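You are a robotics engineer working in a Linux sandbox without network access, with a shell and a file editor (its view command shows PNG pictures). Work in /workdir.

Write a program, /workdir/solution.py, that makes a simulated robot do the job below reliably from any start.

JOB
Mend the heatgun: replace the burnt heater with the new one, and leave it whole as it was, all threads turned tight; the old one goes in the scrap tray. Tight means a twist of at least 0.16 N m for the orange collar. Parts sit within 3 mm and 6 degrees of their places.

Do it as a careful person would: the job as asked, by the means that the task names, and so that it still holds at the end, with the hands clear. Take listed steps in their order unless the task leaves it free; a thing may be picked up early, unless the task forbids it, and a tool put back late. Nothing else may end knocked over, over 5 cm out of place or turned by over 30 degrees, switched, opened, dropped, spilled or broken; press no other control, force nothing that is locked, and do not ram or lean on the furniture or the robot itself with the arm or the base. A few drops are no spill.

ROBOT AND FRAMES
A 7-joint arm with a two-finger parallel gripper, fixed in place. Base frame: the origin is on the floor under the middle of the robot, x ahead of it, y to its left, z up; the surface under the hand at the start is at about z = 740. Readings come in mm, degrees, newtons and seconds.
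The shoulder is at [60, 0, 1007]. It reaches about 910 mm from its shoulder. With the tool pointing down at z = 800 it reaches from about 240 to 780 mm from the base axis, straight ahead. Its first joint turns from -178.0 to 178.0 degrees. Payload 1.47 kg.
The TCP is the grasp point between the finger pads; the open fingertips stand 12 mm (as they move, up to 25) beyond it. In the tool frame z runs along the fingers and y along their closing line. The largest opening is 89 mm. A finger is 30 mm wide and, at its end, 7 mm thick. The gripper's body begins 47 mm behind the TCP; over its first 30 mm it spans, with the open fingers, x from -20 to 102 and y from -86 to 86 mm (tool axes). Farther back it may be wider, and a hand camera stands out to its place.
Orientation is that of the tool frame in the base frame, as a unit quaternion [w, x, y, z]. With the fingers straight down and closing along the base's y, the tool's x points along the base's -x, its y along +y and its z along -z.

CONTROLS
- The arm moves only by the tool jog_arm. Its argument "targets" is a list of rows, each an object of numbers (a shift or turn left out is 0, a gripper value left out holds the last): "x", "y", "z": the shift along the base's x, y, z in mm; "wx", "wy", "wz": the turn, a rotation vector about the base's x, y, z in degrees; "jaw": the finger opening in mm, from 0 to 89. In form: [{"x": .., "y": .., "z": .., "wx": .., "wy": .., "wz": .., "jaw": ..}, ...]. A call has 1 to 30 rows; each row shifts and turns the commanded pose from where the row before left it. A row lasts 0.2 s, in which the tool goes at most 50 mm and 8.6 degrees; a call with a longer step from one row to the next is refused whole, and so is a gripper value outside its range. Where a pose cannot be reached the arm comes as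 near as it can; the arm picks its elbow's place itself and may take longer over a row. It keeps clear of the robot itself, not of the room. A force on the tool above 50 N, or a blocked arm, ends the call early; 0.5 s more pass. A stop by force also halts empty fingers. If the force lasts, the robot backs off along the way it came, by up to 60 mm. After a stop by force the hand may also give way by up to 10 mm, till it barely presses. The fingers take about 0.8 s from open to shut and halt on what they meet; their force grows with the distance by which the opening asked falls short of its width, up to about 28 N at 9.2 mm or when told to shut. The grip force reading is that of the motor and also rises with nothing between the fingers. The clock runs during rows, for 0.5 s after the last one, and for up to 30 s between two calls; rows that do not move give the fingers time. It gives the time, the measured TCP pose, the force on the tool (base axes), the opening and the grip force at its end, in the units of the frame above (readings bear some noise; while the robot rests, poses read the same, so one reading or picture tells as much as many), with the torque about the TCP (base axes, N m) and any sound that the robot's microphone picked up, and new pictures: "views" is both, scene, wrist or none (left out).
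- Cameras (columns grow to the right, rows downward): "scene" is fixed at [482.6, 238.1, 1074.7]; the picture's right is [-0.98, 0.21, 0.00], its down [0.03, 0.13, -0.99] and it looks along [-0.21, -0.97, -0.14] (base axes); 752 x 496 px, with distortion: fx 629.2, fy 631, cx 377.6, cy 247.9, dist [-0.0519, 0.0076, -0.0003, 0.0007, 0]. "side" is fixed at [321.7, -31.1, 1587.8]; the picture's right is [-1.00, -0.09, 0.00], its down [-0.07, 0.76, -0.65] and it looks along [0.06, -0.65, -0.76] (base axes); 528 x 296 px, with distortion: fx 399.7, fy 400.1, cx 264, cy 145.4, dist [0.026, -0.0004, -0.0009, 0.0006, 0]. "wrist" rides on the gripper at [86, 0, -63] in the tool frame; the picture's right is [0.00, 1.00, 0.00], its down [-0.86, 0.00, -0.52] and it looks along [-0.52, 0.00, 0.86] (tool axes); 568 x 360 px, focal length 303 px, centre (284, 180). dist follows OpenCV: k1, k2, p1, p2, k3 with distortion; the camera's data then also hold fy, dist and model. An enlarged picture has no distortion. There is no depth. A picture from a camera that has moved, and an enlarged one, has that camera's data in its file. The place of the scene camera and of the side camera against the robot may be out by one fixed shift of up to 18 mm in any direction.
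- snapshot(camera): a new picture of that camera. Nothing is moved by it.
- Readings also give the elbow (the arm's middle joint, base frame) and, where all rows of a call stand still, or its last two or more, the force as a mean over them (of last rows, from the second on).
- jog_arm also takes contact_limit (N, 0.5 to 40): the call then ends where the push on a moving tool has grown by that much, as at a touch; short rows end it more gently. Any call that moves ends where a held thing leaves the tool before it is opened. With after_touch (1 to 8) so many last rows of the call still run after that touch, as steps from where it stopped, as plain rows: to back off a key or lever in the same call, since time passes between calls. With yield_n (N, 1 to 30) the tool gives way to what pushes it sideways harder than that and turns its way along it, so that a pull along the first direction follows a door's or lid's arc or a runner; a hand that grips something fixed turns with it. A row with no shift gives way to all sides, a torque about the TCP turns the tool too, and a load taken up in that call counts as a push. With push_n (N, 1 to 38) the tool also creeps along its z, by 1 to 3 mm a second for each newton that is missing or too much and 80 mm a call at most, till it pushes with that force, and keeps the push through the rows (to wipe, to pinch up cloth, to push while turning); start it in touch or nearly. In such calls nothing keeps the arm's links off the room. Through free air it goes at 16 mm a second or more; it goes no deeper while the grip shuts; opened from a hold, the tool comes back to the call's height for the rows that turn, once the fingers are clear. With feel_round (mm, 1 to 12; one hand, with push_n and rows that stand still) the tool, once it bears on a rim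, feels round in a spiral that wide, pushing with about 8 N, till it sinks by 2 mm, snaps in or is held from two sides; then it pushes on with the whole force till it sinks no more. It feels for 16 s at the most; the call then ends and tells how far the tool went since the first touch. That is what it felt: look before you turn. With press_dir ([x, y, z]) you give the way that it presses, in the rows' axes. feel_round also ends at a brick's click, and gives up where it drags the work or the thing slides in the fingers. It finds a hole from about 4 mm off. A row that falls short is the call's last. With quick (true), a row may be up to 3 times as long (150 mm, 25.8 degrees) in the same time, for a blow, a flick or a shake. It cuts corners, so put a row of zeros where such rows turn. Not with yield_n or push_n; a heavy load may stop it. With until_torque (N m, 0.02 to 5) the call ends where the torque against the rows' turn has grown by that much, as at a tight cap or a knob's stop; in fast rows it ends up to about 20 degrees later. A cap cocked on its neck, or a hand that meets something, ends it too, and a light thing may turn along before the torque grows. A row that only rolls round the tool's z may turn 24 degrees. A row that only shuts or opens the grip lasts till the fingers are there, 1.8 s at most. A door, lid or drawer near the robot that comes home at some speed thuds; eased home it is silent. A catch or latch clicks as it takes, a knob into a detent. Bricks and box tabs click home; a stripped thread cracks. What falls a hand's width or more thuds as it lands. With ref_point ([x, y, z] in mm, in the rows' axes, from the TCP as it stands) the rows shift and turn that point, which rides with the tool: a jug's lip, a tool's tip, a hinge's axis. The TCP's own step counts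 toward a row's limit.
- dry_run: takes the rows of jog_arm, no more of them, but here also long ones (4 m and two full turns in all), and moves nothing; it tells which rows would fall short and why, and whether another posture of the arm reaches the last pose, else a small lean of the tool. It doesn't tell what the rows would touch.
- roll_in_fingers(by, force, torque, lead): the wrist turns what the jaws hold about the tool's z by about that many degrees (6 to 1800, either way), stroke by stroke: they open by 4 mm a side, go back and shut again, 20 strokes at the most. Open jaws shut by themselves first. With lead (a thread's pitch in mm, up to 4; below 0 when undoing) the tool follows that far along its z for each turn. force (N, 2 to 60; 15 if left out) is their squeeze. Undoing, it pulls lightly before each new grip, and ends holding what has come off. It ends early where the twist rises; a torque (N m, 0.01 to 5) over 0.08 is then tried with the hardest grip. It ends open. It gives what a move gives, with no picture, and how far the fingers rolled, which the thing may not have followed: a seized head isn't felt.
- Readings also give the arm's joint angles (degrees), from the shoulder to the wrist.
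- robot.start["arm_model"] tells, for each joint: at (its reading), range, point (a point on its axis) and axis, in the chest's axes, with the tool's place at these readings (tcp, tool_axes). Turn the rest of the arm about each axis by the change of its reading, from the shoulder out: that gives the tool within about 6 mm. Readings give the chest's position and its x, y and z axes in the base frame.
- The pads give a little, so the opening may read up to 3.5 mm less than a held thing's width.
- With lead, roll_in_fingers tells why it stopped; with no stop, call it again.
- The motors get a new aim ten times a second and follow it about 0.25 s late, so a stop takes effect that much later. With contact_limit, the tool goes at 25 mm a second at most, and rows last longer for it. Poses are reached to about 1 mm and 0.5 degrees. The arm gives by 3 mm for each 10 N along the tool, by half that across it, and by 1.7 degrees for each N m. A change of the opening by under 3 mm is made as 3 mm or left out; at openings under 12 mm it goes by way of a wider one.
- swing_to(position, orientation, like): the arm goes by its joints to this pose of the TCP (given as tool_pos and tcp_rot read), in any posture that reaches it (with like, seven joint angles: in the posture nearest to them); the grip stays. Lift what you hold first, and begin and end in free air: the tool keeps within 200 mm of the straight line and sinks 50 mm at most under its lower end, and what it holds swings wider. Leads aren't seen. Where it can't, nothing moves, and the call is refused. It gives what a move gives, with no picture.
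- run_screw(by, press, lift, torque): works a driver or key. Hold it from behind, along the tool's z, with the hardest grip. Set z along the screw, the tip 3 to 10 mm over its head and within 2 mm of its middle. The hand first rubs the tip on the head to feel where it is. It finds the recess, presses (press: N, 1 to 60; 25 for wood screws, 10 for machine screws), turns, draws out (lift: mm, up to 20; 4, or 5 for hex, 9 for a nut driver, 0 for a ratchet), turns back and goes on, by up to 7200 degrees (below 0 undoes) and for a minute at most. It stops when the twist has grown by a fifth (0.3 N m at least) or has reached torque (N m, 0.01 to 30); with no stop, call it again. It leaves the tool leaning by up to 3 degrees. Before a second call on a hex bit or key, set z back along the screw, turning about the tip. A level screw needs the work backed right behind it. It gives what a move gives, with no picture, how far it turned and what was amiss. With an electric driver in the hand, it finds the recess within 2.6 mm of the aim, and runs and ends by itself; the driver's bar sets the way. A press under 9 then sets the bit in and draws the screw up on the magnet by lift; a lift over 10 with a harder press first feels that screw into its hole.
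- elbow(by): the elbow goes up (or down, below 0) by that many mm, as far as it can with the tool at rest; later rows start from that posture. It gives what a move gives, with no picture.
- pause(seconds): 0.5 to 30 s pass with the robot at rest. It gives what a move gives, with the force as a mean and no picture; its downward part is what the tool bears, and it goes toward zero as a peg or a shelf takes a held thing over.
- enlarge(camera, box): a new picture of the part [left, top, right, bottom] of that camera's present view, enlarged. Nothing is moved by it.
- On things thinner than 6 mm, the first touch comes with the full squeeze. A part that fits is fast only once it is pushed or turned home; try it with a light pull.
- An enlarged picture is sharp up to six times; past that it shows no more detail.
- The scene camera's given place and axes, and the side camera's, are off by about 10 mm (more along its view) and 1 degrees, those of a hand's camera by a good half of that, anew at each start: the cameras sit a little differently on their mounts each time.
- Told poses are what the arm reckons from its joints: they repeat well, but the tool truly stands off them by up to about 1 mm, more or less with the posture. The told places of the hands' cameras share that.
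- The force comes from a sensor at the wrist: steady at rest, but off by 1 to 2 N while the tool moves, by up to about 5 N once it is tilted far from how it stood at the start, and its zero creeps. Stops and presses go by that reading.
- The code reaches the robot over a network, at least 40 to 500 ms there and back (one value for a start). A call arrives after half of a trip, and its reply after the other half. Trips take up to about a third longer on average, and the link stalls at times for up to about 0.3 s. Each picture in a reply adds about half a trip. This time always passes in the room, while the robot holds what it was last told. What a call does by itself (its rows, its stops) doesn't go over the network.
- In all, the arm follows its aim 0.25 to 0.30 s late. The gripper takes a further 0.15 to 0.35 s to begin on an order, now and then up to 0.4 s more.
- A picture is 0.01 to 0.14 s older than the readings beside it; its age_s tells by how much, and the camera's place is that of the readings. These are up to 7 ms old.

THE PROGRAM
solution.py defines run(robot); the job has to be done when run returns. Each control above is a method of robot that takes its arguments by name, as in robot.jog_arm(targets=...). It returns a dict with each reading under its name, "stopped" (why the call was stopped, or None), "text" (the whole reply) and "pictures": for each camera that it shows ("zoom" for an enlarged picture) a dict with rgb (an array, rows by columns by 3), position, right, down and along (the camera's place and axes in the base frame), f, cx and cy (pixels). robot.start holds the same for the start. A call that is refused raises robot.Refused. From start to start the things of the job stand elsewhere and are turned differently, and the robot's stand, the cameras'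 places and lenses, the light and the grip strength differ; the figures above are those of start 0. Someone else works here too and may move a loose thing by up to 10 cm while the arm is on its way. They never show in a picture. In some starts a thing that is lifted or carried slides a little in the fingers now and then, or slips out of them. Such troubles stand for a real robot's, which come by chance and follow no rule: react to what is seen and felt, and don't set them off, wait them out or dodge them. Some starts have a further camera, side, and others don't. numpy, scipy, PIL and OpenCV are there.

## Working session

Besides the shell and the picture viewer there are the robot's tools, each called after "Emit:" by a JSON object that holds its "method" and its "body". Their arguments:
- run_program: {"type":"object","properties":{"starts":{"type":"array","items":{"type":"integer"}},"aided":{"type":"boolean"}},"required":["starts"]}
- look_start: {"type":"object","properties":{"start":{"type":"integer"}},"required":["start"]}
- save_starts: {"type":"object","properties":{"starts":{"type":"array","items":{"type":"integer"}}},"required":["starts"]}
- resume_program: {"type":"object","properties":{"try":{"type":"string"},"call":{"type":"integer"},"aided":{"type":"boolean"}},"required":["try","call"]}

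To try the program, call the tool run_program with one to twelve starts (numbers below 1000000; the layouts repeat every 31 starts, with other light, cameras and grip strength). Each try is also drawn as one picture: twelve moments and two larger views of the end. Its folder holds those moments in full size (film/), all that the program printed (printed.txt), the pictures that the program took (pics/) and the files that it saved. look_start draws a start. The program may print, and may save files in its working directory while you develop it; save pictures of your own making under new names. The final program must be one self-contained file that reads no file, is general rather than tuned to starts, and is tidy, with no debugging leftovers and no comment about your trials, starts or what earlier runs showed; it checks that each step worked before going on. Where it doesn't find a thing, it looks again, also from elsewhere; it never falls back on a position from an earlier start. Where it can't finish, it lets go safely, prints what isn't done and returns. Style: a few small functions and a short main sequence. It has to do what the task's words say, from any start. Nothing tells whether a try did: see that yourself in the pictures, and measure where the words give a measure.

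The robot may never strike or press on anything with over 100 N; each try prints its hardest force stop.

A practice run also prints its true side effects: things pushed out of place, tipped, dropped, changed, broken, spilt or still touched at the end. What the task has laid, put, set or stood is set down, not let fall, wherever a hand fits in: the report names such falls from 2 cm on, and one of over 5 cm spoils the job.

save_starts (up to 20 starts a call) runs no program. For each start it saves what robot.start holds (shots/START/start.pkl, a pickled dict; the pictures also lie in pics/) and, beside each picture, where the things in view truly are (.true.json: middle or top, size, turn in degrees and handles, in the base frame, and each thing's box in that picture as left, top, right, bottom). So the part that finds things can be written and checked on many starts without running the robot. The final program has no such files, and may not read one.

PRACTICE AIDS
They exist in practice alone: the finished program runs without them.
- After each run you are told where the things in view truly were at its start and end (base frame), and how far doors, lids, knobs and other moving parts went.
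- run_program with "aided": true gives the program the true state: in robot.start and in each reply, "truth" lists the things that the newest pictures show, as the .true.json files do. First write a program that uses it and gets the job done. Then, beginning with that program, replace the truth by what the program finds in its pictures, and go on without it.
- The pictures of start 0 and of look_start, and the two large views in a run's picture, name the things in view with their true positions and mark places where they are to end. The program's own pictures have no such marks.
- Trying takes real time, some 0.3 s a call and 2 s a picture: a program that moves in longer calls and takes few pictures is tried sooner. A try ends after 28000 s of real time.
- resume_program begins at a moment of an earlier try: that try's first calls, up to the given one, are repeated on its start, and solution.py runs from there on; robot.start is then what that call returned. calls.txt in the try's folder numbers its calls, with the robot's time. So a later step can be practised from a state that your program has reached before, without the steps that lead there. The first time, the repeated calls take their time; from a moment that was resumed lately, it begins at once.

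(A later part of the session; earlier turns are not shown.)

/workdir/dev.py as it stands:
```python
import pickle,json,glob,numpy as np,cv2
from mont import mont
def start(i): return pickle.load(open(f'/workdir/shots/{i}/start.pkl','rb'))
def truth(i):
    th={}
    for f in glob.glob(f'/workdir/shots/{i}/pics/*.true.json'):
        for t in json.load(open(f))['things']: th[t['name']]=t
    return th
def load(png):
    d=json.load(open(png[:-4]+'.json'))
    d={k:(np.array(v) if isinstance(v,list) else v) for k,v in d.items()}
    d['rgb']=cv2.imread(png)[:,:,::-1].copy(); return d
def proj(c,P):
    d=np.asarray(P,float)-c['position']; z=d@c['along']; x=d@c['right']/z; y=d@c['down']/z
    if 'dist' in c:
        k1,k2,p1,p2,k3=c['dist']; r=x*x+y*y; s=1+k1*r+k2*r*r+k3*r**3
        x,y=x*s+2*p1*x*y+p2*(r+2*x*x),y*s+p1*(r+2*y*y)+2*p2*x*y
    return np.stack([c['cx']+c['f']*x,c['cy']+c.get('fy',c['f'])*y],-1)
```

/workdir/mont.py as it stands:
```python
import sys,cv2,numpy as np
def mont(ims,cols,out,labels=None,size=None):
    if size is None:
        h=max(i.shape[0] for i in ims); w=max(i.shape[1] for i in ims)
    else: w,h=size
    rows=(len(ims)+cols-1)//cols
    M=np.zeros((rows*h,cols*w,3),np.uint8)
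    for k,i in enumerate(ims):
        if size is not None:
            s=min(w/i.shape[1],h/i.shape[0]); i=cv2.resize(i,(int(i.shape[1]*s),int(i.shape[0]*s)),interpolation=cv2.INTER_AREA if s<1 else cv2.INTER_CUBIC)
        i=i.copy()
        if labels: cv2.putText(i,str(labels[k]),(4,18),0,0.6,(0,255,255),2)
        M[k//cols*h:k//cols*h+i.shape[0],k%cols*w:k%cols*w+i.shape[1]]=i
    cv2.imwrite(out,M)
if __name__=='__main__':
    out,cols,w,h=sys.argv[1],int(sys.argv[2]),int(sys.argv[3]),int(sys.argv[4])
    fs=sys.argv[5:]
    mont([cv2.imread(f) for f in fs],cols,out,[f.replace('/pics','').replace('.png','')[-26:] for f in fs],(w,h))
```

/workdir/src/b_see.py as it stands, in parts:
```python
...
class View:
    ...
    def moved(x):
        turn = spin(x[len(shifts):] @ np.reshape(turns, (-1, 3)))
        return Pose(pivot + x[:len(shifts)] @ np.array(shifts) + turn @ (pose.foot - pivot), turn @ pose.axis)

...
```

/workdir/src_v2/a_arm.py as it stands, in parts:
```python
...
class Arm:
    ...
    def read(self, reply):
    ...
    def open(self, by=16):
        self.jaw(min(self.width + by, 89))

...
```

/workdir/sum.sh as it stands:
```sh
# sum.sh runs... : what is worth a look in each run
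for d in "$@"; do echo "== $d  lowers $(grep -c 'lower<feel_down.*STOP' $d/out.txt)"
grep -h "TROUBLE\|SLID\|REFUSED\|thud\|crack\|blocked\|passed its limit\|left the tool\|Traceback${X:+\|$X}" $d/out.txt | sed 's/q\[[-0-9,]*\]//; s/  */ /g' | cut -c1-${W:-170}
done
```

Emit:
{"method": "run_program", "body": {"starts": [13,14,15,16,17,18,19,20,21,22,23,24], "aided": true}}

```text
start 13: the program ran to its end; ended at 689 s after 400 calls; force stops 0; side effects: none; picture: runs/028_start13/film.png
truly, at the start (base frame, mm): steel barrel middle [140.0, 628.0, 878.0], turned 0.0 degrees; heater middle [255.0, 559.0, 753.0], turned -175.0 degrees; orange collar middle [140.0, 628.0, 829.0], turned 0.0 degrees; gun scrap top [450.0, 597.0, 744.0], turned -36.0 degrees
truly, at the end (base frame, mm): steel barrel middle [140.0, 628.0, 878.0], turned 1.0 degrees; heater middle [140.0, 628.0, 856.0], turned -118.0 degrees; orange collar middle [140.0, 628.0, 829.0], turned 98.0 degrees; burnt heater middle [438.0, 594.0, 757.0], turned -33.0 degrees; gun scrap top [451.0, 597.0, 744.0], turned -36.0 degrees; scrap tray middle [451.0, 597.0, 755.0], turned -36.0 degrees
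The collar is tight: 1.00 N m.
The heatgun is mended.

start 14: the program ran to its end; ended at 762 s after 414 calls; force stops 0; side effects: none; picture: runs/028_start14/film.png
truly, at the start (base frame, mm): steel barrel middle [40.0, 678.0, 878.0], turned 0.0 degrees; heater middle [137.0, 817.0, 753.0], turned 43.0 degrees; orange collar middle [40.0, 678.0, 829.0], turned 0.0 degrees; gun scrap top [362.0, 619.0, 744.0], turned -29.0 degrees
truly, at the end (base frame, mm): steel barrel middle [40.0, 679.0, 878.0], turned 0.0 degrees; heater middle [40.0, 678.0, 856.0], turned -78.0 degrees; orange collar middle [40.0, 678.0, 829.0], turned 94.0 degrees; burnt heater middle [357.0, 622.0, 757.0], turned -25.0 degrees; gun scrap top [363.0, 619.0, 744.0], turned -29.0 degrees; scrap tray middle [363.0, 619.0, 755.0], turned -29.0 degrees
The collar is tight: 0.56 N m.
The heatgun is mended.

start 15: the program ran to its end; ended at 696 s after 395 calls; force stops 0; side effects: none; picture: runs/028_start15/film.png
truly, at the start (base frame, mm): steel barrel middle [508.0, 451.0, 878.0], turned -45.0 degrees; heater middle [642.0, 439.0, 753.0], turned 80.0 degrees; orange collar middle [508.0, 451.0, 829.0], turned -45.0 degrees; gun scrap top [778.0, 368.0, 744.0], turned -45.0 degrees
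truly, at the end (base frame, mm): steel barrel middle [508.0, 452.0, 878.0], turned -45.0 degrees; heater middle [508.0, 451.0, 856.0], turned -113.0 degrees; orange collar middle [508.0, 451.0, 829.0], turned -45.0 degrees; burnt heater middle [776.0, 356.0, 757.0], turned -52.0 degrees; gun scrap top [779.0, 368.0, 744.0], turned -45.0 degrees
The collar is tight: 0.81 N m.
The heatgun is mended.

start 16: the program ran to its end; ended at 705 s after 396 calls; force stops 0; side effects: none; picture: runs/028_start16/film.png
truly, at the start (base frame, mm): steel barrel middle [140.0, 628.0, 878.0], turned 0.0 degrees; heater middle [376.0, 702.0, 753.0], turned 10.0 degrees; orange collar middle [140.0, 628.0, 829.0], turned 0.0 degrees; gun scrap top [340.0, 509.0, 744.0], turned 7.0 degrees; scrap tray middle [340.0, 509.0, 755.0], turned 7.0 degrees
truly, at the end (base frame, mm): steel barrel middle [141.0, 629.0, 878.0], turned 0.0 degrees; heater middle [140.0, 628.0, 856.0], turned -119.0 degrees; orange collar middle [140.0, 628.0, 829.0], turned 88.0 degrees; burnt heater middle [335.0, 508.0, 757.0], turned -38.0 degrees; gun scrap top [341.0, 510.0, 744.0], turned 7.0 degrees; scrap tray middle [341.0, 510.0, 755.0], turned 7.0 degrees; leaflet middle [86.0, 904.0, 873.0], turned -2.0 degrees
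The collar is tight: 1.23 N m.
The heatgun is mended.

start 17: the program ran to its end; ended at 701 s after 415 calls; force stops 0; side effects: none; picture: runs/028_start17/film.png
truly, at the start (base frame, mm): steel barrel middle [380.0, -508.0, 878.0], turned -135.0 degrees; heater middle [326.0, -745.0, 753.0], turned 95.0 degrees; orange collar middle [380.0, -508.0, 829.0], turned -135.0 degrees; gun scrap top [134.0, -638.0, 744.0], turned -160.0 degrees; scrap tray middle [134.0, -638.0, 755.0], turned -160.0 degrees
truly, at the end (base frame, mm): steel barrel middle [380.0, -507.0, 878.0], turned -136.0 degrees; heater middle [381.0, -508.0, 856.0], turned 144.0 degrees; orange collar middle [380.0, -508.0, 829.0], turned -46.0 degrees; burnt heater middle [133.0, -629.0, 757.0], turned -174.0 degrees; gun scrap top [134.0, -638.0, 744.0], turned -160.0 degrees; scrap tray middle [134.0, -638.0, 755.0], turned -160.0 degrees; leaflet middle [626.0, -662.0, 873.0], turned -135.0 degrees
The collar is tight: 0.52 N m.
The heatgun is mended.

start 18: the program ran to its end; ended at 719 s after 403 calls; force stops 0; side effects: none; picture: runs/028_start18/film.png
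truly, at the start (base frame, mm): steel barrel middle [628.0, -190.0, 878.0], turned -90.0 degrees; heater middle [522.0, -238.0, 753.0], turned -25.0 degrees; orange collar middle [628.0, -190.0, 829.0], turned -90.0 degrees; gun scrap top [500.0, -465.0, 744.0], turned -75.0 degrees; scrap tray middle [500.0, -465.0, 755.0], turned -75.0 degrees
truly, at the end (base frame, mm): steel barrel middle [628.0, -191.0, 878.0], turned -91.0 degrees; heater middle [628.0, -190.0, 856.0], turned -176.0 degrees; orange collar middle [628.0, -190.0, 829.0], turned 3.0 degrees; burnt heater middle [497.0, -461.0, 757.0], turned -127.0 degrees; gun scrap top [501.0, -466.0, 744.0], turned -75.0 degrees; leaflet middle [881.0, -136.0, 873.0], turned -99.0 degrees; scrap tray middle [501.0, -466.0, 755.0], turned -75.0 degrees
The collar is tight: 0.37 N m.
The heatgun is mended.

start 19: the program ran to its end; ended at 722 s after 379 calls; force stops 0; side effects: none; picture: runs/028_start19/film.png
truly, at the start (base frame, mm): steel barrel middle [90.0, 628.0, 878.0], turned 0.0 degrees; heater middle [363.0, 596.0, 753.0], turned -36.0 degrees; orange collar middle [90.0, 628.0, 829.0], turned 0.0 degrees; gun scrap top [181.0, 756.0, 744.0], turned -25.0 degrees
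truly, at the end (base frame, mm): steel barrel middle [90.0, 629.0, 878.0], turned 5.0 degrees; heater middle [90.0, 628.0, 856.0], turned -92.0 degrees; orange collar middle [90.0, 628.0, 829.0], turned 7.0 degrees; burnt heater middle [179.0, 740.0, 757.0], turned -8.0 degrees; gun scrap top [181.0, 757.0, 744.0], turned -25.0 degrees; scrap tray middle [181.0, 757.0, 755.0], turned -25.0 degrees
The collar is tight: 1.07 N m.
The heatgun is mended.

start 20: the program ran to its end; ended at 687 s after 391 calls; force stops 0; side effects: none; picture: runs/028_start20/film.png
truly, at the start (base frame, mm): steel barrel middle [628.0, -190.0, 878.0], turned -90.0 degrees; heater middle [689.0, -343.0, 753.0], turned 58.0 degrees; orange collar middle [628.0, -190.0, 829.0], turned -90.0 degrees; gun scrap top [516.0, -454.0, 744.0], turned -60.0 degrees
truly, at the end (base frame, mm): steel barrel middle [629.0, -190.0, 878.0], turned -90.0 degrees; heater middle [628.0, -190.0, 856.0], turned 140.0 degrees; orange collar middle [628.0, -190.0, 829.0], turned 2.0 degrees; burnt heater middle [510.0, -444.0, 757.0], turned -136.0 degrees; gun scrap top [517.0, -455.0, 744.0], turned -60.0 degrees; scrap tray middle [517.0, -455.0, 755.0], turned -60.0 degrees; leaflet middle [914.0, -117.0, 873.0], turned -95.0 degrees
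The collar is tight: 0.53 N m.
The heatgun is mended.

start 21: the program ran to its end; ended at 768 s after 390 calls; force stops 0; side effects: none; picture: runs/028_start21/film.png
truly, at the start (base frame, mm): steel barrel middle [508.0, 451.0, 878.0], turned -45.0 degrees; heater middle [789.0, 201.0, 753.0], turned 84.0 degrees; orange collar middle [508.0, 451.0, 829.0], turned -45.0 degrees; gun scrap top [615.0, 180.0, 744.0], turned -33.0 degrees
truly, at the end (base frame, mm): steel barrel middle [508.0, 451.0, 878.0], turned -50.0 degrees; heater middle [508.0, 451.0, 856.0], turned -160.0 degrees; orange collar middle [508.0, 451.0, 829.0], turned -63.0 degrees; burnt heater middle [620.0, 183.0, 757.0], turned -71.0 degrees; gun scrap top [616.0, 180.0, 744.0], turned -33.0 degrees; scrap tray middle [616.0, 180.0, 755.0], turned -33.0 degrees
The collar is tight: 1.11 N m.
The heatgun is mended.

start 22: the program ran to its end; ended at 710 s after 443 calls; force stops 0; side effects: none; picture: runs/028_start22/film.png
truly, at the start (base frame, mm): blue spacer middle [140.0, 628.0, 890.0], turned 0.0 degrees; steel barrel middle [140.0, 628.0, 878.0], turned 0.0 degrees; heater middle [43.0, 537.0, 753.0], turned -86.0 degrees; orange collar middle [140.0, 628.0, 829.0], turned 0.0 degrees; gun scrap top [476.0, 601.0, 744.0], turned 93.0 degrees
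truly, at the end (base frame, mm): steel barrel middle [140.0, 629.0, 878.0], turned 2.0 degrees; heater middle [140.0, 628.0, 856.0], turned -119.0 degrees; orange collar middle [140.0, 628.0, 829.0], turned 64.0 degrees; burnt heater middle [472.0, 597.0, 757.0], turned -36.0 degrees; gun scrap top [477.0, 602.0, 744.0], turned 93.0 degrees; leaflet middle [30.0, 880.0, 873.0], turned 20.0 degrees
The collar is tight: 0.98 N m.
The heatgun is mended.

start 23: the program ran to its end; ended at 694 s after 404 calls; force stops 0; side effects: none; picture: runs/028_start23/film.png
truly, at the start (base frame, mm): steel barrel middle [40.0, 628.0, 878.0], turned 0.0 degrees; heater middle [48.0, 739.0, 753.0], turned 107.0 degrees; orange collar middle [40.0, 628.0, 829.0], turned 0.0 degrees; gun scrap top [214.0, 484.0, 744.0], turned 37.0 degrees
truly, at the end (base frame, mm): steel barrel middle [40.0, 628.0, 878.0], turned 11.0 degrees; heater middle [40.0, 628.0, 856.0], turned -110.0 degrees; orange collar middle [40.0, 628.0, 829.0], turned 74.0 degrees; burnt heater middle [218.0, 479.0, 757.0], turned 12.0 degrees; gun scrap top [214.0, 484.0, 744.0], turned 37.0 degrees; scrap tray middle [214.0, 484.0, 755.0], turned 37.0 degrees
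The collar is tight: 1.04 N m.
The heatgun is mended.

start 24: the program ran to its end; ended at 696 s after 421 calls; force stops 0; side effects: none; picture: runs/028_start24/film.png
truly, at the start (base frame, mm): steel barrel middle [190.0, 628.0, 878.0], turned 0.0 degrees; heater middle [410.0, 648.0, 753.0], turned 57.0 degrees; orange collar middle [190.0, 628.0, 829.0], turned 0.0 degrees; gun scrap top [514.0, 664.0, 744.0], turned -70.0 degrees
truly, at the end (base frame, mm): steel barrel middle [191.0, 627.0, 878.0], turned 1.0 degrees; heater middle [190.0, 628.0, 856.0], turned -92.0 degrees; orange collar middle [190.0, 628.0, 829.0], turned 0.0 degrees; burnt heater middle [508.0, 662.0, 757.0], turned -28.0 degrees; gun scrap top [514.0, 664.0, 744.0], turned -70.0 degrees
The collar is tight: 1.01 N m.
The heatgun is mended.
```

```bash
cd /workdir; sh sum.sh runs/028_* | grep -v "swing_to REFUSED"; for d in runs/028_*; do echo $d $(grep '  state' $d/out.txt | tail -1 | grep -o "'\(brown sleeve\|blue spacer\)': ([^)]*)"); done
```

```text
== runs/028_start13  lowers 2
 check_hold SLID 20 sleeve with the spacer ERR [ 0.4 0.7 -0.1] tilt 0.1/0
 check_hold SLID 4 sleeve with the spacer ERR [ 0.3 1.2 -0.1] tilt 0.2/1
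== runs/028_start14  lowers 2
== runs/028_start15  lowers 2
== runs/028_start16  lowers 2
== runs/028_start17  lowers 6
== runs/028_start18  lowers 2
== runs/028_start19  lowers 2
 #221 410s press<plug_in p[ 89.9 608.4 867.2] F[ 0. -0.2 0.1] Tz-0.01 w22.0 STOP stopped in row 1: the arm was blocked (arm near the robot's body); the commanded pose is 
 check_hold SLID 11 sleeve with the spacer ERR [ 0.7 0.5 -0.7] tilt 0.2/0
== runs/028_start20  lowers 2
== runs/028_start21  lowers 2
== runs/028_start22  lowers 9
== runs/028_start23  lowers 2
== runs/028_start24  lowers 6
runs/028_start13 'blue spacer': ([140.0, 627.0, 890.0], 0) 'brown sleeve': ([140.0, 627.0, 859.0], 0)
runs/028_start14 'blue spacer': ([40.0, 678.0, 890.0], 0) 'brown sleeve': ([40.0, 678.0, 859.0], 0)
runs/028_start15 'blue spacer': ([508.0, 452.0, 890.0], 0) 'brown sleeve': ([508.0, 452.0, 859.0], 0)
runs/028_start16 'blue spacer': ([141.0, 628.0, 890.0], 0) 'brown sleeve': ([141.0, 628.0, 859.0], 0)
runs/028_start17 'blue spacer': ([381.0, -508.0, 890.0], 1) 'brown sleeve': ([380.0, -508.0, 859.0], 1)
runs/028_start18 'blue spacer': ([628.0, -190.0, 890.0], 0) 'brown sleeve': ([627.0, -190.0, 859.0], 0)
runs/028_start19 'blue spacer': ([90.0, 629.0, 890.0], 0) 'brown sleeve': ([90.0, 629.0, 859.0], 0)
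runs/028_start20 'blue spacer': ([628.0, -190.0, 890.0], 0) 'brown sleeve': ([628.0, -190.0, 859.0], 0)
runs/028_start21 'blue spacer': ([508.0, 452.0, 890.0], 0) 'brown sleeve': ([508.0, 451.0, 859.0], 0)
runs/028_start22 'blue spacer': ([139.0, 628.0, 890.0], 0) 'brown sleeve': ([139.0, 627.0, 859.0], 0)
runs/028_start23 'blue spacer': ([40.0, 628.0, 890.0], 0) 'brown sleeve': ([39.0, 628.0, 859.0], 0)
runs/028_start24 'blue spacer': ([191.0, 627.0, 890.0], 0) 'brown sleeve': ([192.0, 627.0, 859.0], 0)
```

```bash
cd /workdir && grep -n "#221 " runs/028_start19/out.txt | cut -c1-400; awk '/STEP fit the new/,/STEP put the sleeve/' runs/028_start19/out.txt | grep -v "  fit\|  state" | cut -c1-210
```

```text
246:   #221 410s press<plug_in p[ 89.9 608.4 867.2] F[ 0.  -0.2  0.1] Tz-0.01 w22.0 q[-68,-41,151,133,-6,-60,21] STOP stopped in row 1: the arm was blocked (arm near the robot's body); the commanded pose is now the measured one  
STEP fit the new heater call 188 t 357.2
   #189 360s swing<travel p[  90.9  628.9 1014.8] F[ 0.   0.  -0.5] Tz0.00 w37.6 q[84,23,5,82,-2,65,1]   
   #190 361s travel<outermost p[ 91.4 629.3 963.8] F[-0.2 -0.3 -0.3] Tz0.01 w69.5 q[86,24,2,89,-1,58,0]   
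  outermost None
   #192 364s rise<travel p[  90.9  628.3 1015.3] F[-0.1 -0.1 -0.6] Tz0.00 w69.5 q[85,23,3,82,-1,65,1]   
   #193 365s rise<travel p[  90.9  628.5 1015. ] F[-0.1 -0.2 -0.4] Tz0.00 w69.5 q[85,23,3,82,-1,65,1]   
   #194 367s swing<travel p[ 327.4  527.2 1042. ] F[-0.5  0.1 -0.3] Tz-0.02 w69.5 q[69,2,-6,114,0,35,0]   
   #195 369s travel<overlook p[ 327.8  526.3 1042. ] F[-0.3  0.3 -0.4] Tz-0.02 w69.5 q[69,2,-6,114,0,35,-1]   
  choose 2 ('1.6', array([370.5, 591.3, 771.6]), 'head -99 lean -28', (40, 22))
   #198 373s swing<travel p[ 383.9  581.2 1015.4] F[-0.2 -0.9 -0.2] Tz-0.06 w69.5 q[38,44,27,53,10,84,93]   
   #199 376s travel<pick_up p[383.5 581.3 839.6] F[-0.3 -0.8 -0.5] Tz-0.05 w88.4 q[36,50,25,74,11,60,84]   
   #201 378s pick_up<fetch p[383.8 581.  839.7] F[-0.2 -0.7 -0.1] Tz-0.05 w40.0 q[36,50,25,73,11,61,84]   
   #202 382s pick_up<fetch p[370.1 590.9 771.9] F[ 0.  -1.  -0.2] Tz-0.05 w40.0 q[38,56,24,74,10,54,82]   
   #203 384s jaw<close_on p[370.1 590.9 771.8] F[-0.1 -1.1 -0.1] Tz-0.07 w22.0 q[38,56,24,74,10,54,82]   
  choose 7 ('0.0', array([ 90. , 609.2, 872.7]), 'head -0 lean 68', (38.0, Pose(foot=array([ 90.9, 628.8, 828. ]), axis=array([0., 0., 1.]))))
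   #204 386s rise<travel p[383.7 581.  839.5] F[-0.1 -0.9 -1. ] Tz-0.05 w22.0 q[37,50,24,73,11,61,84]   
   #205 389s rise<travel p[ 384.   580.3 1014.8] F[-0.2 -0.8 -0.7] Tz-0.05 w22.0 q[39,44,25,53,11,84,92]   
   #206 swing_to REFUSED it found no way there; nothing moved
   #207 394s swing<travel p[  88.   569.7 1015.3] F[-0.6  0.  -0.7] Tz-0.06 w22.0 q[-22,-20,99,144,-24,-42,33]   
   #208 396s travel<bring p[ 88.4 569.9 942.9] F[-0.1 -0.2 -0.8] Tz-0.01 w22.0 q[-52,-25,134,145,-12,-53,22]   
  check_hold  new heater ERR [ 0.4  0.5 -1.2] tilt 0.1/0
   #210 398s bring<over_gun p[ 90.3 609.4 884.9] F[ 0.  -0.4 -0.5] Tz0.03 w22.0 q[-66,-37,149,134,-8,-57,21]   
  check_hold  new heater ERR [ 0.2  1.  -1.2] tilt 0.1/0
   #212 400s settle<plug_in p[ 89.4 609.1 880.1] F[-0.3 -0.4 -0.9] Tz-0.02 w22.0 q[-68,-38,151,134,-7,-57,20]   
   #213 401s settle<plug_in p[ 90.  608.9 879. ] F[-0.1 -0.4 -0.7] Tz0.01 w22.0 q[-68,-38,151,134,-7,-57,20]   
   #214 403s lower<plug_in p[ 90.  609.1 870.8] F[ 0.  -0.3 -0.8] Tz0.01 w22.0 q[-68,-40,151,134,-6,-58,21] STOP stopped in row 6: the force on the tool changed by as much as was asked; the commanded pose now l
   #215 404s press<plug_in p[ 90.  609.  870.5] F[-0.1 -1.7  2.2] Tz0.02 w22.0 q[-68,-40,151,133,-6,-58,21]   
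   #216 405s press<plug_in p[ 89.9 609.  869.9] F[-0.5 -2.   3.7] Tz-0.03 w22.0 q[-68,-40,151,133,-6,-59,21]   
   #217 406s press<plug_in p[ 90.  608.7 869.5] F[-0.6 -1.6  6.2] Tz0.02 w22.0 q[-68,-40,151,133,-6,-59,21]   
   #218 407s press<plug_in p[ 89.9 608.6 869.2] F[ 0.3 -1.1  7.3] Tz0.01 w22.0 q[-68,-41,151,133,-6,-60,21]   
   #219 408s press<plug_in p[ 90.  608.5 868.1] F[-0.6 -2.8 10.2] Tz0.05 w22.0 q[-68,-41,151,133,-6,-60,21]   
   #220 409s press<plug_in p[ 90.  608.4 867.2] F[ 0.1 -2.2 10.6] Tz0.00 w22.0 q[-68,-41,151,133,-6,-60,21]   
   #221 410s press<plug_in p[ 89.9 608.4 867.2] F[ 0.  -0.2  0.1] Tz-0.01 w22.0 q[-68,-41,151,133,-6,-60,21] STOP stopped in row 1: the arm was blocked (arm near the robot's body); the commanded pose is now the
   #222 411s press<plug_in p[ 89.9 608.4 867.2] F[ 0.  -0.5 -0.3] Tz0.00 w22.0 q[-68,-41,151,133,-6,-60,21]   
   #223 413s jaw<open p[ 89.9 608.4 867.2] F[-0.2 -0.4 -0.5] Tz-0.01 w37.6 q[-68,-41,151,133,-6,-60,21]   
   #224 415s rise<travel p[ 87.9 568.7 924.3] F[ 0.1 -0.1 -0.6] Tz0.02 w37.6 q[-62,-26,146,144,-8,-57,17]   
   #225 417s rise<travel p[  87.2  568.6 1015. ] F[ 0.  -0.4 -0.6] Tz0.01 w37.6 q[-54,-7,139,146,-6,-40,8]   
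   #226 420s swing<travel p[  90.9  628.4 1015.3] F[ 0.1 -0.1 -0.7] Tz0.00 w37.6 q[85,22,2,82,-1,65,1]   
   #227 422s travel<outermost p[ 90.9 628.3 963.2] F[ 0.   0.2 -0.4] Tz0.01 w69.5 q[85,24,3,89,-2,57,1]   
  outermost ('new heater', array([  0.3,  -1.1, -10. ]))
   #229 425s take_upright<fit_new_heater p[ 91.1 628.3 962.7] F[-0.1  0.1 -0.5] Tz0.00 w39.6 q[85,24,3,89,-1,57,1]   
   #230 429s take_upright<fit_new_heater p[ 91.3 628.8 870.6] F[ 0.   0.4 -0.6] Tz0.00 w39.6 q[84,29,4,97,-2,44,2]   
   #231 430s settle<take_upright p[ 90.4 628.6 870.9] F[-0.1  0.3 -0.5] Tz0.00 w39.6 q[84,29,4,97,-2,44,2]   
   #232 431s settle<take_upright p[ 91.6 629.  871.2] F[-0.1  0.2 -0.8] Tz0.01 w39.6 q[84,29,4,97,-2,44,2]   
   #233 432s settle<take_upright p[ 90.4 628.8 870.7] F[ 0.   0.3 -0.6] Tz0.01 w39.6 q[84,29,4,97,-2,44,2]   
   #234 434s jaw<close_on p[ 90.7 628.9 870.9] F[ 0.   0.3 -0.2] Tz0.00 w22.0 q[84,29,4,97,-2,44,2]   
   #235 436s press<fit_new_heater p[ 90.7 628.9 870.9] F[-0.1 -1.2  2.5] Tz0.01 w22.0 q[84,29,4,97,-2,44,2]   
   #236 436s press<fit_new_heater p[ 90.7 628.9 870.9] F[-0.2 -2.7  5.2] Tz0.00 w22.0 q[84,29,4,97,-2,44,2]   
   #237 438s press<fit_new_heater p[ 90.7 628.7 870.8] F[ 0.3 -1.5  7. ] Tz0.01 w22.0 q[84,29,4,97,-3,44,2]   
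   #238 439s press<fit_new_heater p[ 90.7 628.7 870.8] F[ 0.2 -2.9  9.7] Tz0.01 w22.0 q[84,29,4,97,-3,44,2]   
   #239 440s press<fit_new_heater p[ 90.7 628.5 870.8] F[ 0.1 -2.8 11.7] Tz0.01 w22.0 q[84,29,4,97,-3,43,2]   
   #240 441s press<fit_new_heater p[ 90.8 628.3 870.6] F[-0.3 -2.8 13.5] Tz0.01 w22.0 q[84,29,4,98,-3,43,2]   
   #241 442s press<fit_new_heater p[ 90.7 627.9 870.7] F[-0.6 -1.2 14.4] Tz-0.01 w22.0 q[84,28,4,98,-2,42,2]   
   #242 443s press<fit_new_heater p[ 90.6 627.8 870.5] F[ 0.1 -1.4 16.5] Tz0.00 w22.0 q[84,28,4,98,-3,42,2]   
   #243 444s press<fit_new_heater p[ 90.6 627.7 870. ] F[ 0.1 -2.8 19.1] Tz-0.01 w22.0 q[84,28,4,98,-3,42,2]   
   #244 445s press<fit_new_heater p[ 90.7 627.6 869.8] F[-0.3 -2.5 21.3] Tz0.00 w22.0 q[84,28,4,98,-3,42,2]   
   #245 446s press<fit_new_heater p[ 90.6 627.3 869.6] F[ 0.1 -2.  22.6] Tz-0.01 w22.0 q[84,28,4,99,-3,41,2]   
   #246 447s press<fit_new_heater p[ 90.8 627.3 869.6] F[ 0.2 -2.5 24. ] Tz0.00 w22.0 q[84,28,4,99,-3,41,2]   
   #247 448s press<fit_new_heater p[ 90.9 627.2 869.3] F[-0.2 -2.1 26.2] Tz0.01 w22.0 q[84,28,4,99,-3,41,2]   
   #248 449s press<fit_new_heater p[ 90.9 627.  868.6] F[-0.3 -1.4 28. ] Tz0.01 w22.0 q[84,28,4,100,-3,40,2]   
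   #249 450s press<fit_new_heater p[ 90.8 627.7 864.8] F[ 0.6  5.1 23.4] Tz0.01 w22.0 q[84,28,4,100,-3,40,2]  HEARD snap 
   #250 452s press<fit_new_heater p[ 90.9 628.8 864.5] F[ 0.2  2.9 -0.5] Tz-0.01 w22.0 q[84,29,4,98,-3,42,2]   
   #251 454s holds_fast<fit_new_heater p[ 90.9 628.9 864.5] F[-0.3  5.1 -1.3] Tz-0.04 w22.0 q[86,29,2,98,-1,43,1]   
   #252 455s holds_fast<fit_new_heater p[ 91.  628.9 864.5] F[-0.2  6.8 -4. ] Tz-0.02 w22.0 q[86,29,2,97,-1,43,1]   
   #253 457s holds_fast<fit_new_heater p[ 91.  628.9 864.5] F[-0.7  2.4 -0.4] Tz-0.02 w22.0 q[86,29,2,97,-1,43,1]   
   #254 458s jaw<open p[ 91.3 628.1 864.7] F[-0.1  0.3 -0.3] Tz0.00 w37.6 q[86,30,2,97,-2,44,1]   
STEP put the sleeve, the spacer and the barrel back call 254 t 458.5
```

```bash
cd /workdir && grep -B14 -A8 "SLID" runs/028_start13/out.txt | grep -v "  state" | sed 's/q\[[-0-9,]*\]//; s/  */ /g' | cut -c1-170
```

```text
 #140 253s travel<outermost p[140.7 627.5 962.8] F[ 0.3 -0.5 0.2] Tz0.01 w69.6 
 fit012 #141 outermost collar s0.00 foot[140.4 627.4 819. ] moved[0. 0. 0.] turn0.0 ERR [185.4 78.4 79.5] tilt 0.0/0 axis[ 0. 0. 100.]
 fit013 #141 outermost sleeve with the spacer s0.61 foot[141.2 628.1 834. ] moved[0.8 0.7 0. ] turn0.0 ERR [1.2 0.1 0. ] tilt 0.0/0 axis[ 0. 0. 100.]
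 outermost ('sleeve with the spacer', array([0.8, 0.7, 6. ]))
 #142 255s take_upright<take_off p[140.7 627.5 963.2] F[ 0.4 -0.4 0.3] Tz0.01 w48.9 
 #143 259s take_upright<take_off p[139.9 627.2 876.9] F[ 0.2 -0.6 0.4] Tz0.00 w48.4 
 #144 260s settle<take_upright p[140.8 627.6 877.1] F[ 0.2 -0.6 0.3] Tz0.00 w48.9 
 #145 262s jaw<close_on p[140.8 627.6 877.2] F[ 0.3 -0.6 0.2] Tz0.00 w30.8 
 #146 266s lift_off<take_off p[140.4 627.5 956.8] F[ 0.1 -0.7 -0.2] Tz-0.01 w30.8 
 choose 25 ('0.0', array([-103. , 638.4, 783.2]), 'head -0 lean 10', (46.8, Pose(foot=array([-102.9, 638.2, 740. ]), axis=array([0., 0., 1.]))))
 #147 268s rise<travel p[ 140.9 627.4 1015.4] F[ 0.4 -0.5 -0.6] Tz0.00 w30.8 
 #148 269s rise<travel p[ 140.7 627.5 1015. ] F[ 0.3 -0.8 -0.3] Tz0.00 w30.8 
 #149 271s travel<bring p[-101.8 633. 1014.7] F[ 0. -0.9 -0.1] Tz-0.01 w30.4 
 #150 273s travel<bring p[-101.7 632.9 878.1] F[ 0.2 -0.9 0.2] Tz-0.01 w30.4 
 check_hold SLID 20 sleeve with the spacer ERR [ 0.4 0.7 -0.1] tilt 0.1/0
 #152 275s bring<put_down p[-103.4 638.7 828.1] F[ 0.4 -0.9 0.1] Tz0.00 w30.4 
 #153 276s lower<put_down p[-103.2 638.4 813.3] F[ 0.2 -0.7 -0.1] Tz0.01 w30.4 
 #154 278s lower<put_down p[-103.5 638.8 802.3] F[ 0.2 -1. 0.8] Tz0.00 w30.4 STOP stopped in row 8: the force on the tool changed by as much as was asked; the commanded p
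 #155 280s jaw<open p[-103.5 638.8 802.3] F[ 0.3 -0.7 0.3] Tz0.00 w46.8 
 #156 282s rise<travel p[-103.3 638.8 872.1] F[ 0.4 -0.6 0. ] Tz0.01 w46.8 
 #157 284s rise<travel p[-103.2 637.9 1014.6] F[ 0.2 -0.6 0.1] Tz0.00 w46.8 
 #158 287s travel<outermost p[ 141.1 626.8 1014.9] F[ 0.4 -0.9 0. ] Tz0.01 w46.8 
 #159 288s travel<outermost p[140.9 627.2 963.8] F[ 0.3 -0.7 0.3] Tz0.01 w69.6 
--
 #287 464s swing<travel p[ -71.2 568.3 1042.1] F[ 0. -0.6 0.7] Tz-0.01 w69.6 
 #288 465s travel<overlook p[ -71. 568.8 1042. ] F[-0.3 -0.5 0.6] Tz-0.03 w69.6 
 fit047 #290 resting_pose sleeve with the spacer s0.72 foot[-103.2 637.8 740. ] moved[ 0.3 -0.3 0. ] turn0.0 ERR [-0.2 -0.2 0. ] tilt 0.0/0 axis[ 0. 0. 100.]
 #291 467s swing<travel p[-103.8 637.7 1015. ] F[ 0.2 -0.7 0.6] Tz-0.01 w69.6 
 #292 469s travel<pick_up p[-103.4 638.6 847. ] F[ 0.2 -0.6 0.8] Tz0.00 w69.6 
 fit048 #293 look_again sleeve with the spacer s0.60 foot[-102.8 638.5 740. ] moved[0.4 0.7 0. ] turn0.0 ERR [0.2 0.5 0. ] tilt 0.0/0 axis[ 0. 0. 100.]
 #294 471s take_upright<pick_up p[-102.4 638.5 846.3] F[ 0. -0.5 0.5] Tz-0.01 w48.4 
 #295 474s take_upright<pick_up p[-102.7 638.3 783.3] F[ 0.1 -0.6 0.6] Tz-0.01 w48.4 
 #296 476s jaw<close_on p[-102.7 638.2 783.4] F[ 0.1 -0.5 0.6] Tz-0.01 w30.4 
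 choose 7 ('0.0', array([140.7, 626.9, 909.4]), 'head -0 lean 10', (46.4, Pose(foot=array([140.8, 627.2, 866. ]), axis=array([0., 0., 1.]))))
 #297 478s rise<travel p[-102.5 638. 853.2] F[ 0.1 -0.7 0.1] Tz-0.01 w30.4 
 #298 480s rise<travel p[-103.1 638. 1014.2] F[ 0. -0.5 -0.1] Tz0.00 w30.4 
 #299 483s travel<bring p[ 140.5 620.4 1027.6] F[ 0. -0.5 0.5] Tz0.00 w30.4 
 #300 484s travel<bring p[ 140.2 620.8 1028.3] F[ 0.1 -0.5 0.3] Tz0.00 w30.4 
 check_hold SLID 4 sleeve with the spacer ERR [ 0.3 1.2 -0.1] tilt 0.2/1
 #302 485s bring<over_gun p[140.7 626.9 962.9] F[ 0. -0.6 0.3] Tz0.00 w30.4 
 #303 488s lower<feel_down p[140.9 627.1 923.4] F[ 0.1 -0.6 0.4] Tz0.00 w30.4 
 #304 490s lower<feel_down p[140.7 627.2 913.2] F[-0.1 -0.6 0.3] Tz-0.01 w30.4 
 #305 490s settle<feel_down p[140.2 626.8 913.6] F[0.3 0.3 0. ] Tz-0.01 w30.4 
 #306 492s lower<feel_down p[140.4 627.4 891.3] F[ 0.3 0.8 -0.3] Tz0.00 w30.4 
 #307 495s lower<feel_down p[140.2 627.2 881.8] F[-0.1 -0.4 1.5] Tz0.00 w30.4 STOP stopped in row 10: the force on the tool changed by as much as was asked; the commanded
 #308 496s jaw<open p[140.4 626.3 881.8] F[ 0. -0.6 0.6] Tz-0.01 w46.8 
 #309 498s travel<outermost p[140.5 626.9 962.2] F[ 0. -0.6 0.2] Tz0.00 w69.6 
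```

```bash
cd /workdir && for d in runs/02[678]_*; do echo "$d: $(grep -A2 -B1 REFUSED $d/out.txt | grep -v REFUSED | sed 's/F\[[^]]*\]//; s/Tz[^ ]* w[^ ]*//; s/#[0-9]* [0-9]*s//; s/  */ /g' | cut -c1-80| tr '\n' '|')"; done; echo; for d in runs/02[678]_*; do echo "$d $(grep -h 'press<plug_in' $d/out.txt | head -1 | grep -o 'p\[.*\] F\|q\[[-0-9,]*\]' | tr '\n' ' ') collar: $(grep -h 'reach_collar<' $d/out.txt | grep -o 'q\[[-0-9,]*\]' | tr '\n' ' ')"; done; cat kin.py
```

```text
runs/026_start0:  rise<travel p[ 163.9 -452.2 1014.5] q[-75,23,-3,78,2,107,1] | swing<travel p[ 350. -457.8 1015.1] q[-17,0,-41,151,1,-39,-1] | travel<bring p[ 350.2 -458.4 941.9] q[-24,18,-37,151,-7,-54,13] |
runs/026_start7:  rise<travel p[ 392.8 322.2 1014.8] q[27,20,13,84,8,102,27] | swing<travel p[ 465.9 409.8 1015.3] q[25,6,21,144,3,-37,-4] | travel<bring p[466.1 409.4 942.2] q[27,19,20,144,5,-50,-9] |
runs/026_start8: 
runs/027_start1: 
runs/027_start10:  rise<travel p[ 161.4 452.4 1015.3] q[59,20,14,84,8,102,28] | swing<travel p[ 178.1 570.5 1015.5] q[42,8,40,143,7,-38,-9] | travel<bring p[178.6 570.7 942.5] q[46,23,36,142,9,-51,-18] |
runs/027_start11:  rise<travel p[ 393.3 315.1 1014.5] q[29,20,11,84,7,103,23] | swing<travel p[ 465.4 408.8 1015.3] q[29,5,18,144,2,-37,-3] | travel<bring p[466.3 408.6 942.8] q[30,19,17,144,3,-51,-7] |
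runs/027_start12: 
runs/027_start2:  rise<travel p[ 259.2 701.9 1014.6] q[91,38,-32,69,41,58,131] | swing<travel p[ 41.2 568.5 1014.9] q[162,18,-80,144,-22,-41,31] | travel<bring p[ 41.7 568.8 941.9] q[129,23,-43,145,-11,-53,20] |
runs/027_start9: 
runs/028_start13: 
runs/028_start14:  rise<travel p[ 59.8 462.8 1015. ] q[69,21,19,83,6,103,26] | swing<travel p[ 40.4 619.6 1015.4] q[137,18,-54,134,-21,-37,28] | travel<bring p[ 41.6 620.3 941.9] q[121,28,-35,134,-12,-48,22] |
runs/028_start15: 
runs/028_start16: 
runs/028_start17:  rise<travel p[ 291.5 -397.2 1015.4] q[-64,20,-2,83,10,104,20] | swing<travel p[ 349.4 -457.7 1015.4] q[-77,0,20,151,1,-39,0] | travel<bring p[ 348.5 -458. 942.9] q[-75,15,19,151,4,-53,-6] |
runs/028_start18:  choose 100 ('-5.8', array([ 505.3, -468.6, 778.6]), 'head 15 lean 60', (37.6, P| swing<travel p[ 475.9 -450. 1014.9] q[-38,5,-8,120,106,13,-113] | travel<bring p[ 475.3 -450.8 863.9] q[-36,21,-14,121,139,27,-147] |--| rise<travel p[ 422.8 -291.7 1014.8] q[-36,23,-2,78,0,107,-3] | swing<travel p[ 572. -171.8 1015.6] q[25,0,-43,152,1,-40,-1] | travel<bring p[ 572.3 -172.1 942.7] q[18,19,-41,151,-8,-55,15] |
runs/028_start19:  rise<travel p[ 384. 580.3 1014.8] q[39,44,25,53,11,84,92] | swing<travel p[ 88. 569.7 1015.3] q[-22,-20,99,144,-24,-42,33] | travel<bring p[ 88.4 569.9 942.9] q[-52,-25,134,145,-12,-53,22] |
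runs/028_start20: 
runs/028_start21:  rise<travel p[ 386.9 333.2 1014.4] q[42,24,4,77,0,107,3] | swing<travel p[ 465.8 409.8 1015.2] q[43,6,3,144,1,-38,-1] | travel<bring p[466.8 409.3 942.6] q[37,19,9,144,2,-51,-4] |
runs/028_start22: 
runs/028_start23:  rise<travel p[ 42.5 464.3 1014.2] q[88,23,5,78,0,107,3] | swing<travel p[ 42.1 568.8 1015. ] q[93,4,-1,146,0,-38,0] | travel<bring p[ 42. 568.9 942.6] q[92,18,0,146,0,-51,0] |
runs/028_start24: 

runs/026_start0 p[ 371.2 -491.2  870. ] F q[-30,38,-31,139,-6,-62,20]  collar: q[-21,50,-42,134,-7,-64,34] q[-21,50,-42,134,-7,-64,34] 
runs/026_start7 p[493.8 437.7 869.4] F q[30,38,18,132,4,-57,-13]  collar: q[45,42,1,128,0,-58,0] q[47,42,-2,128,0,-58,1] 
runs/026_start8 p[ 301.8 -560.6  868.5] F q[-66,36,-1,134,0,-58,1]  collar: q[-67,42,0,129,0,-59,0] q[-67,42,1,129,1,-59,-1] 
runs/027_start1 p[ 370.8 -561.6  868.6] F q[-38,43,-29,126,-8,-55,23]  collar: q[-61,45,0,122,0,-55,0] q[-60,44,0,122,0,-55,0] 
runs/027_start10 p[186.4 609.2 870.1] F q[52,42,31,131,7,-57,-23]  collar: q[76,43,3,127,1,-57,-2] q[78,43,0,127,0,-57,0] 
runs/027_start11 p[493.2 436.6 869.9] F q[32,37,15,132,3,-57,-10]  collar: q[45,42,0,128,0,-58,0] q[45,42,1,128,0,-58,-1] 
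runs/027_start12 p[ 89.5 602.9 868.5] F q[84,36,4,135,0,-58,-2]  collar: q[83,42,5,129,1,-59,-4] q[88,42,-1,129,0,-59,1] 
runs/027_start2 p[ 40.6 608.5 869.4] F q[113,39,-25,134,-5,-58,17]  collar: q[91,42,1,129,0,-59,-1] q[91,42,1,129,0,-59,0] 
runs/027_start9 p[186.8 609.  870.4] F q[76,37,2,131,0,-56,-1]  collar: q[76,43,3,126,0,-57,-2] q[79,43,0,127,0,-57,0] 
runs/028_start13 p[137.9 608.7 869.9] F q[80,36,3,133,0,-57,-2]  collar: q[74,43,11,128,2,-58,-8] q[80,42,3,128,0,-58,-2] 
runs/028_start14 p[ 40.3 658.5 870.1] F q[109,42,-23,123,-7,-52,19]  collar: q[108,48,-20,118,-4,-53,17] q[108,48,-20,118,-5,-53,18] 
runs/028_start15 p[494.3 438.1 870.5] F q[44,36,1,132,0,-57,-1]  collar: q[45,42,1,128,0,-58,-1] q[46,42,0,128,0,-58,0] 
runs/028_start16 p[137.6 609.2 870.9] F q[80,36,3,133,1,-56,-2]  collar: q[74,43,11,128,2,-58,-8] q[82,42,1,128,0,-58,-1] 
runs/028_start17 p[ 369.3 -490.1  870.6] F q[-72,34,16,140,3,-61,-10]  collar: q[-21,50,-42,135,-7,-64,34] q[-21,50,-42,134,-6,-64,34] 
runs/028_start18 p[ 609.6 -184.5  871.1] F q[11,39,-34,140,-6,-62,22]  collar: q[19,51,-44,135,-7,-64,36] q[19,51,-44,135,-7,-65,36] 
runs/028_start19 p[ 90.  609.  870.5] F q[-68,-40,151,133,-6,-58,21]  collar: q[88,42,0,129,0,-59,0] q[88,42,0,129,0,-59,0] 
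runs/028_start20 p[ 610.1 -184.   871.7] F q[-24,33,6,140,1,-61,-4]  collar: q[16,49,-40,135,-6,-64,32] q[20,52,-45,134,-7,-65,36] 
runs/028_start21 p[494.3 437.2 870.8] F q[38,36,8,132,2,-57,-6]  collar: q[45,42,0,128,0,-58,0] q[44,42,1,128,0,-58,-1] 
runs/028_start22 p[138.  609.3 871. ] F q[80,36,4,133,0,-57,-2]  collar: q[80,42,3,128,1,-59,-3] q[81,42,2,128,0,-58,-2] 
runs/028_start23 p[ 41.  608.5 869.7] F q[91,36,1,134,0,-58,-1]  collar: q[90,42,2,129,0,-59,-1] q[90,42,2,130,0,-59,-1] 
runs/028_start24 p[186.4 609.3 872.1] F q[77,37,2,131,0,-56,-1]  collar: q[76,43,3,127,0,-57,-2] q[79,43,0,127,0,-57,0] 
from dev import *
import sys; sys.path.insert(0,'/workdir/ex')
from lib import *
class Kin:
    def __init__(s,st):
        m=st['arm_model']; o=np.array(st['chest position'])
        s.at=np.array(m['at']); s.rng=np.array(m['range']); s.pt=np.array(m['point'])+o; s.ax=np.array(m['axis']); s.ax/=np.linalg.norm(s.ax,axis=1)[:,None]
        s.tcp=np.array(m['tcp'])+o; s.R=np.array(m['tool_axes']).T
    def fk(s,q):
        R=np.eye(3); t=np.zeros(3); P=[];X=[]
        Rs=Rot.from_rotvec(s.ax*np.radians(np.array(q)-s.at)[:,None]).as_matrix()
        for i in range(7):
            P.append(R@s.pt[i]+t); X.append(R@s.ax[i])
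            t=t+R@(s.pt[i]-Rs[i]@s.pt[i]); R=R@Rs[i]
        return R@s.tcp+t,R@s.R,np.array(P),np.array(X)
    def ik(s,p,R,q,n=60):
        q=np.array(q,float)
        for _ in range(n):
            t,Rt,P,X=s.fk(q)
            e=np.r_[p-t,200*Rot.from_matrix(R@Rt.T).as_rotvec()]
            if np.linalg.norm(e)<.2: break
            J=np.r_[np.cross(X,t-P).T,200*X.T]
            dq=np.degrees(J.T@np.linalg.solve(J@J.T+100*np.eye(6),e)); dq*=min(1,15/abs(dq).max())
            q=np.clip(q+dq,s.rng[:,0],s.rng[:,1])
        return q,np.linalg.norm(e)
```

```bash
cd /workdir && cat > mv.py <<'EOF'
import sys,glob,re,numpy as np
for d in sys.argv[1:]:
    st=[eval(l[l.index('{'):]) for l in open(d+'/out.txt') if l.startswith('  state')]
    out=[]
    for name,rng in (('heater',(0,4)),('steel barrel',(2,5)),('brown sleeve',(2,5)),('scrap tray',(0,7)),('burnt heater',(3,7))):
        ps=[np.array(s[name][0]) for s in st[rng[0]:rng[1]] if name in s]
        if ps and np.ptp(ps,axis=0).max()>4: out.append((name,[p.tolist() for p in ps]))
    print(d,out)
EOF
python3 mv.py runs/02[678]_*; cat runs/028_start13/printed.txt; ls runs/028_start13 | grep -v fit
```

```text
runs/026_start0 []
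runs/026_start7 []
runs/026_start8 []
runs/027_start1 []
runs/027_start10 []
runs/027_start11 []
runs/027_start12 []
runs/027_start2 []
runs/027_start9 []
runs/028_start13 []
runs/028_start14 []
runs/028_start15 []
runs/028_start16 []
runs/028_start17 []
runs/028_start18 []
runs/028_start19 []
runs/028_start20 []
runs/028_start21 []
runs/028_start22 []
runs/028_start23 []
runs/028_start24 []
The collar is tight: 1.00 N m.
The heatgun is mended.
calls.txt
film
film.png
map.png
out.txt
pics
printed.txt
solution.py
```

```bash
cd /workdir && python3 - <<'EOF'
import glob,re,numpy as np
for d in sorted(glob.glob('runs/02[678]_*')):
    t=open(d+'/out.txt').read()
    ps=[np.array([float(x) for x in m[2].split()]) for m in re.finditer(r'resting_pose new heater s(\d\.\d\d) foot\[(.*?)\]',t) if float(m[1])>.3]
    print(d,[np.round(np.linalg.norm(p-ps[0])) for p in ps], re.findall(r'look_again new heater s(\S+) foot\S*.*? moved(\[.*?\]) turn(\S+)',t))
EOF
```

```text
runs/026_start0 [np.float64(0.0), np.float64(0.0), np.float64(345.0)] [('0.46', '[-0.4  0.4  0. ]', '0.1'), ('0.34', '[-0.9  1.4  0. ]', '0.4')]
runs/026_start7 [np.float64(0.0), np.float64(0.0), np.float64(421.0)] [('0.47', '[-0.7 -0.5  0. ]', '0.1'), ('0.34', '[-1.5 -1.3  0. ]', '0.4')]
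runs/026_start8 [np.float64(0.0), np.float64(244.0)] [('0.44', '[0.9 0.6 0. ]', '0.6'), ('0.30', '[-1.2  0.7  0. ]', '0.5')]
runs/027_start1 [np.float64(0.0), np.float64(0.0), np.float64(462.0)] [('0.53', '[-0.6  0.5  0. ]', '0.1'), ('0.29', '[-1.7  0.7  0. ]', '0.1')]
runs/027_start10 [np.float64(0.0), np.float64(0.0), np.float64(443.0)] [('0.47', '[-0.9 -0.4  0. ]', '0.1'), ('0.34', '[-1.  -0.8  0. ]', '0.2')]
runs/027_start11 [np.float64(0.0), np.float64(0.0), np.float64(394.0)] [('0.52', '[-0.3 -0.7  0. ]', '0.2'), ('0.35', '[-1.   0.9  0. ]', '0.9')]
runs/027_start12 [np.float64(0.0), np.float64(1.0), np.float64(407.0)] [('0.51', '[-0.7 -1.1  0. ]', '0.2'), ('0.34', '[-0.2 -2.   0. ]', '0.3')]
runs/027_start2 [np.float64(0.0), np.float64(1.0)] [('0.41', '[0.2 0.8 0. ]', '0.0')]
runs/027_start9 [np.float64(0.0), np.float64(0.0), np.float64(343.0)] [('0.51', '[ 0.2 -0.5  0. ]', '0.2'), ('0.30', '[ 1.4 -1.2  0. ]', '0.6')]
runs/028_start13 [np.float64(0.0), np.float64(0.0), np.float64(248.0)] [('0.45', '[1.  0.3 0. ]', '0.2'), ('0.30', '[ 0.7 -0.4  0. ]', '0.1')]
runs/028_start14 [np.float64(0.0), np.float64(0.0), np.float64(391.0)] [('0.51', '[-0.1 -0.4  0. ]', '0.1'), ('0.31', '[ 0.  -0.9  0. ]', '0.5')]
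runs/028_start15 [np.float64(0.0), np.float64(1.0), np.float64(312.0)] [('0.49', '[-0.9 -0.5  0. ]', '0.2'), ('0.31', '[-1.  -1.3  0. ]', '0.3')]
runs/028_start16 [np.float64(0.0), np.float64(0.0), np.float64(377.0)] [('0.49', '[-0.5 -0.5  0. ]', '0.1'), ('0.30', '[-0.4 -0.5  0. ]', '0.3')]
runs/028_start17 [np.float64(0.0), np.float64(0.0), np.float64(449.0)] [('0.50', '[-0.   0.9  0. ]', '0.0'), ('0.34', '[0.6 1.2 0. ]', '0.4')]
runs/028_start18 [np.float64(0.0), np.float64(0.0), np.float64(121.0)] [('0.43', '[ 0.3 -0.1  0. ]', '0.1'), ('0.31', '[-0.1 -0.   0. ]', '0.1')]
runs/028_start19 [np.float64(0.0), np.float64(0.0)] [('0.33', '[-0.9 -0.8  0. ]', '0.4')]
runs/028_start20 [np.float64(0.0), np.float64(0.0), np.float64(316.0)] [('0.49', '[-0.4 -0.3  0. ]', '0.0'), ('0.33', '[-0.1 -0.6  0. ]', '0.0')]
runs/028_start21 [np.float64(0.0), np.float64(0.0), np.float64(462.0)] [('0.45', '[-0.2 -0.8  0. ]', '0.2'), ('0.31', '[ 0.1 -0.9  0. ]', '0.1')]
runs/028_start22 [np.float64(0.0), np.float64(0.0), np.float64(172.0)] [('0.51', '[ 0.1 -0.3  0. ]', '0.4'), ('0.36', '[-1.  -0.3  0. ]', '0.2')]
runs/028_start23 [np.float64(0.0), np.float64(0.0), np.float64(301.0)] [('0.48', '[-0.  -0.3  0. ]', '0.2'), ('0.30', '[ 0.4 -0.9  0. ]', '0.1')]
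runs/028_start24 [np.float64(0.0), np.float64(0.0), np.float64(374.0)] [('0.45', '[ 0.  -0.2  0. ]', '0.1'), ('0.31', '[-0.1 -0.3  0. ]', '0.3')]
```

```bash
cd /workdir && python3 - <<'EOF'
import glob,re,numpy as np
from dev import truth
for d in sorted(glob.glob('runs/02[678]_*')):
    st=[eval(l[l.index('{'):]) for l in open(d+'/out.txt') if l.startswith('  state')]
    n=int(d.split('start')[1]); t=truth(n)
    print(n,[(k,np.round(np.array(st[0][k][0])-t[k]['centre'])[:2].tolist()) for k in ('heater','scrap tray') if k in t and k in st[0]])
EOF
```

```text
0 [('heater', [0.0, 0.0])]
7 [('heater', [0.0, 0.0])]
8 [('heater', [0.0, 0.0])]
1 [('heater', [0.0, 0.0])]
10 [('heater', [0.0, 0.0])]
11 [('heater', [0.0, 0.0]), ('scrap tray', [0.0, 0.0])]
12 [('heater', [0.0, 0.0]), ('scrap tray', [0.0, 0.0])]
2 [('heater', [0.0, 0.0])]
9 [('heater', [0.0, 0.0])]
13 [('heater', [0.0, 0.0])]
14 [('heater', [0.0, 0.0])]
15 [('heater', [0.0, 0.0])]
16 [('heater', [0.0, 0.0]), ('scrap tray', [0.0, 0.0])]
17 [('heater', [0.0, 0.0]), ('scrap tray', [0.0, 0.0])]
18 [('heater', [0.0, 0.0]), ('scrap tray', [0.0, 0.0])]
19 [('heater', [0.0, 0.0])]
20 [('heater', [0.0, 0.0])]
21 [('heater', [0.0, 0.0])]
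22 [('heater', [0.0, 0.0])]
23 [('heater', [0.0, 0.0])]
24 [('heater', [0.0, 0.0])]
```

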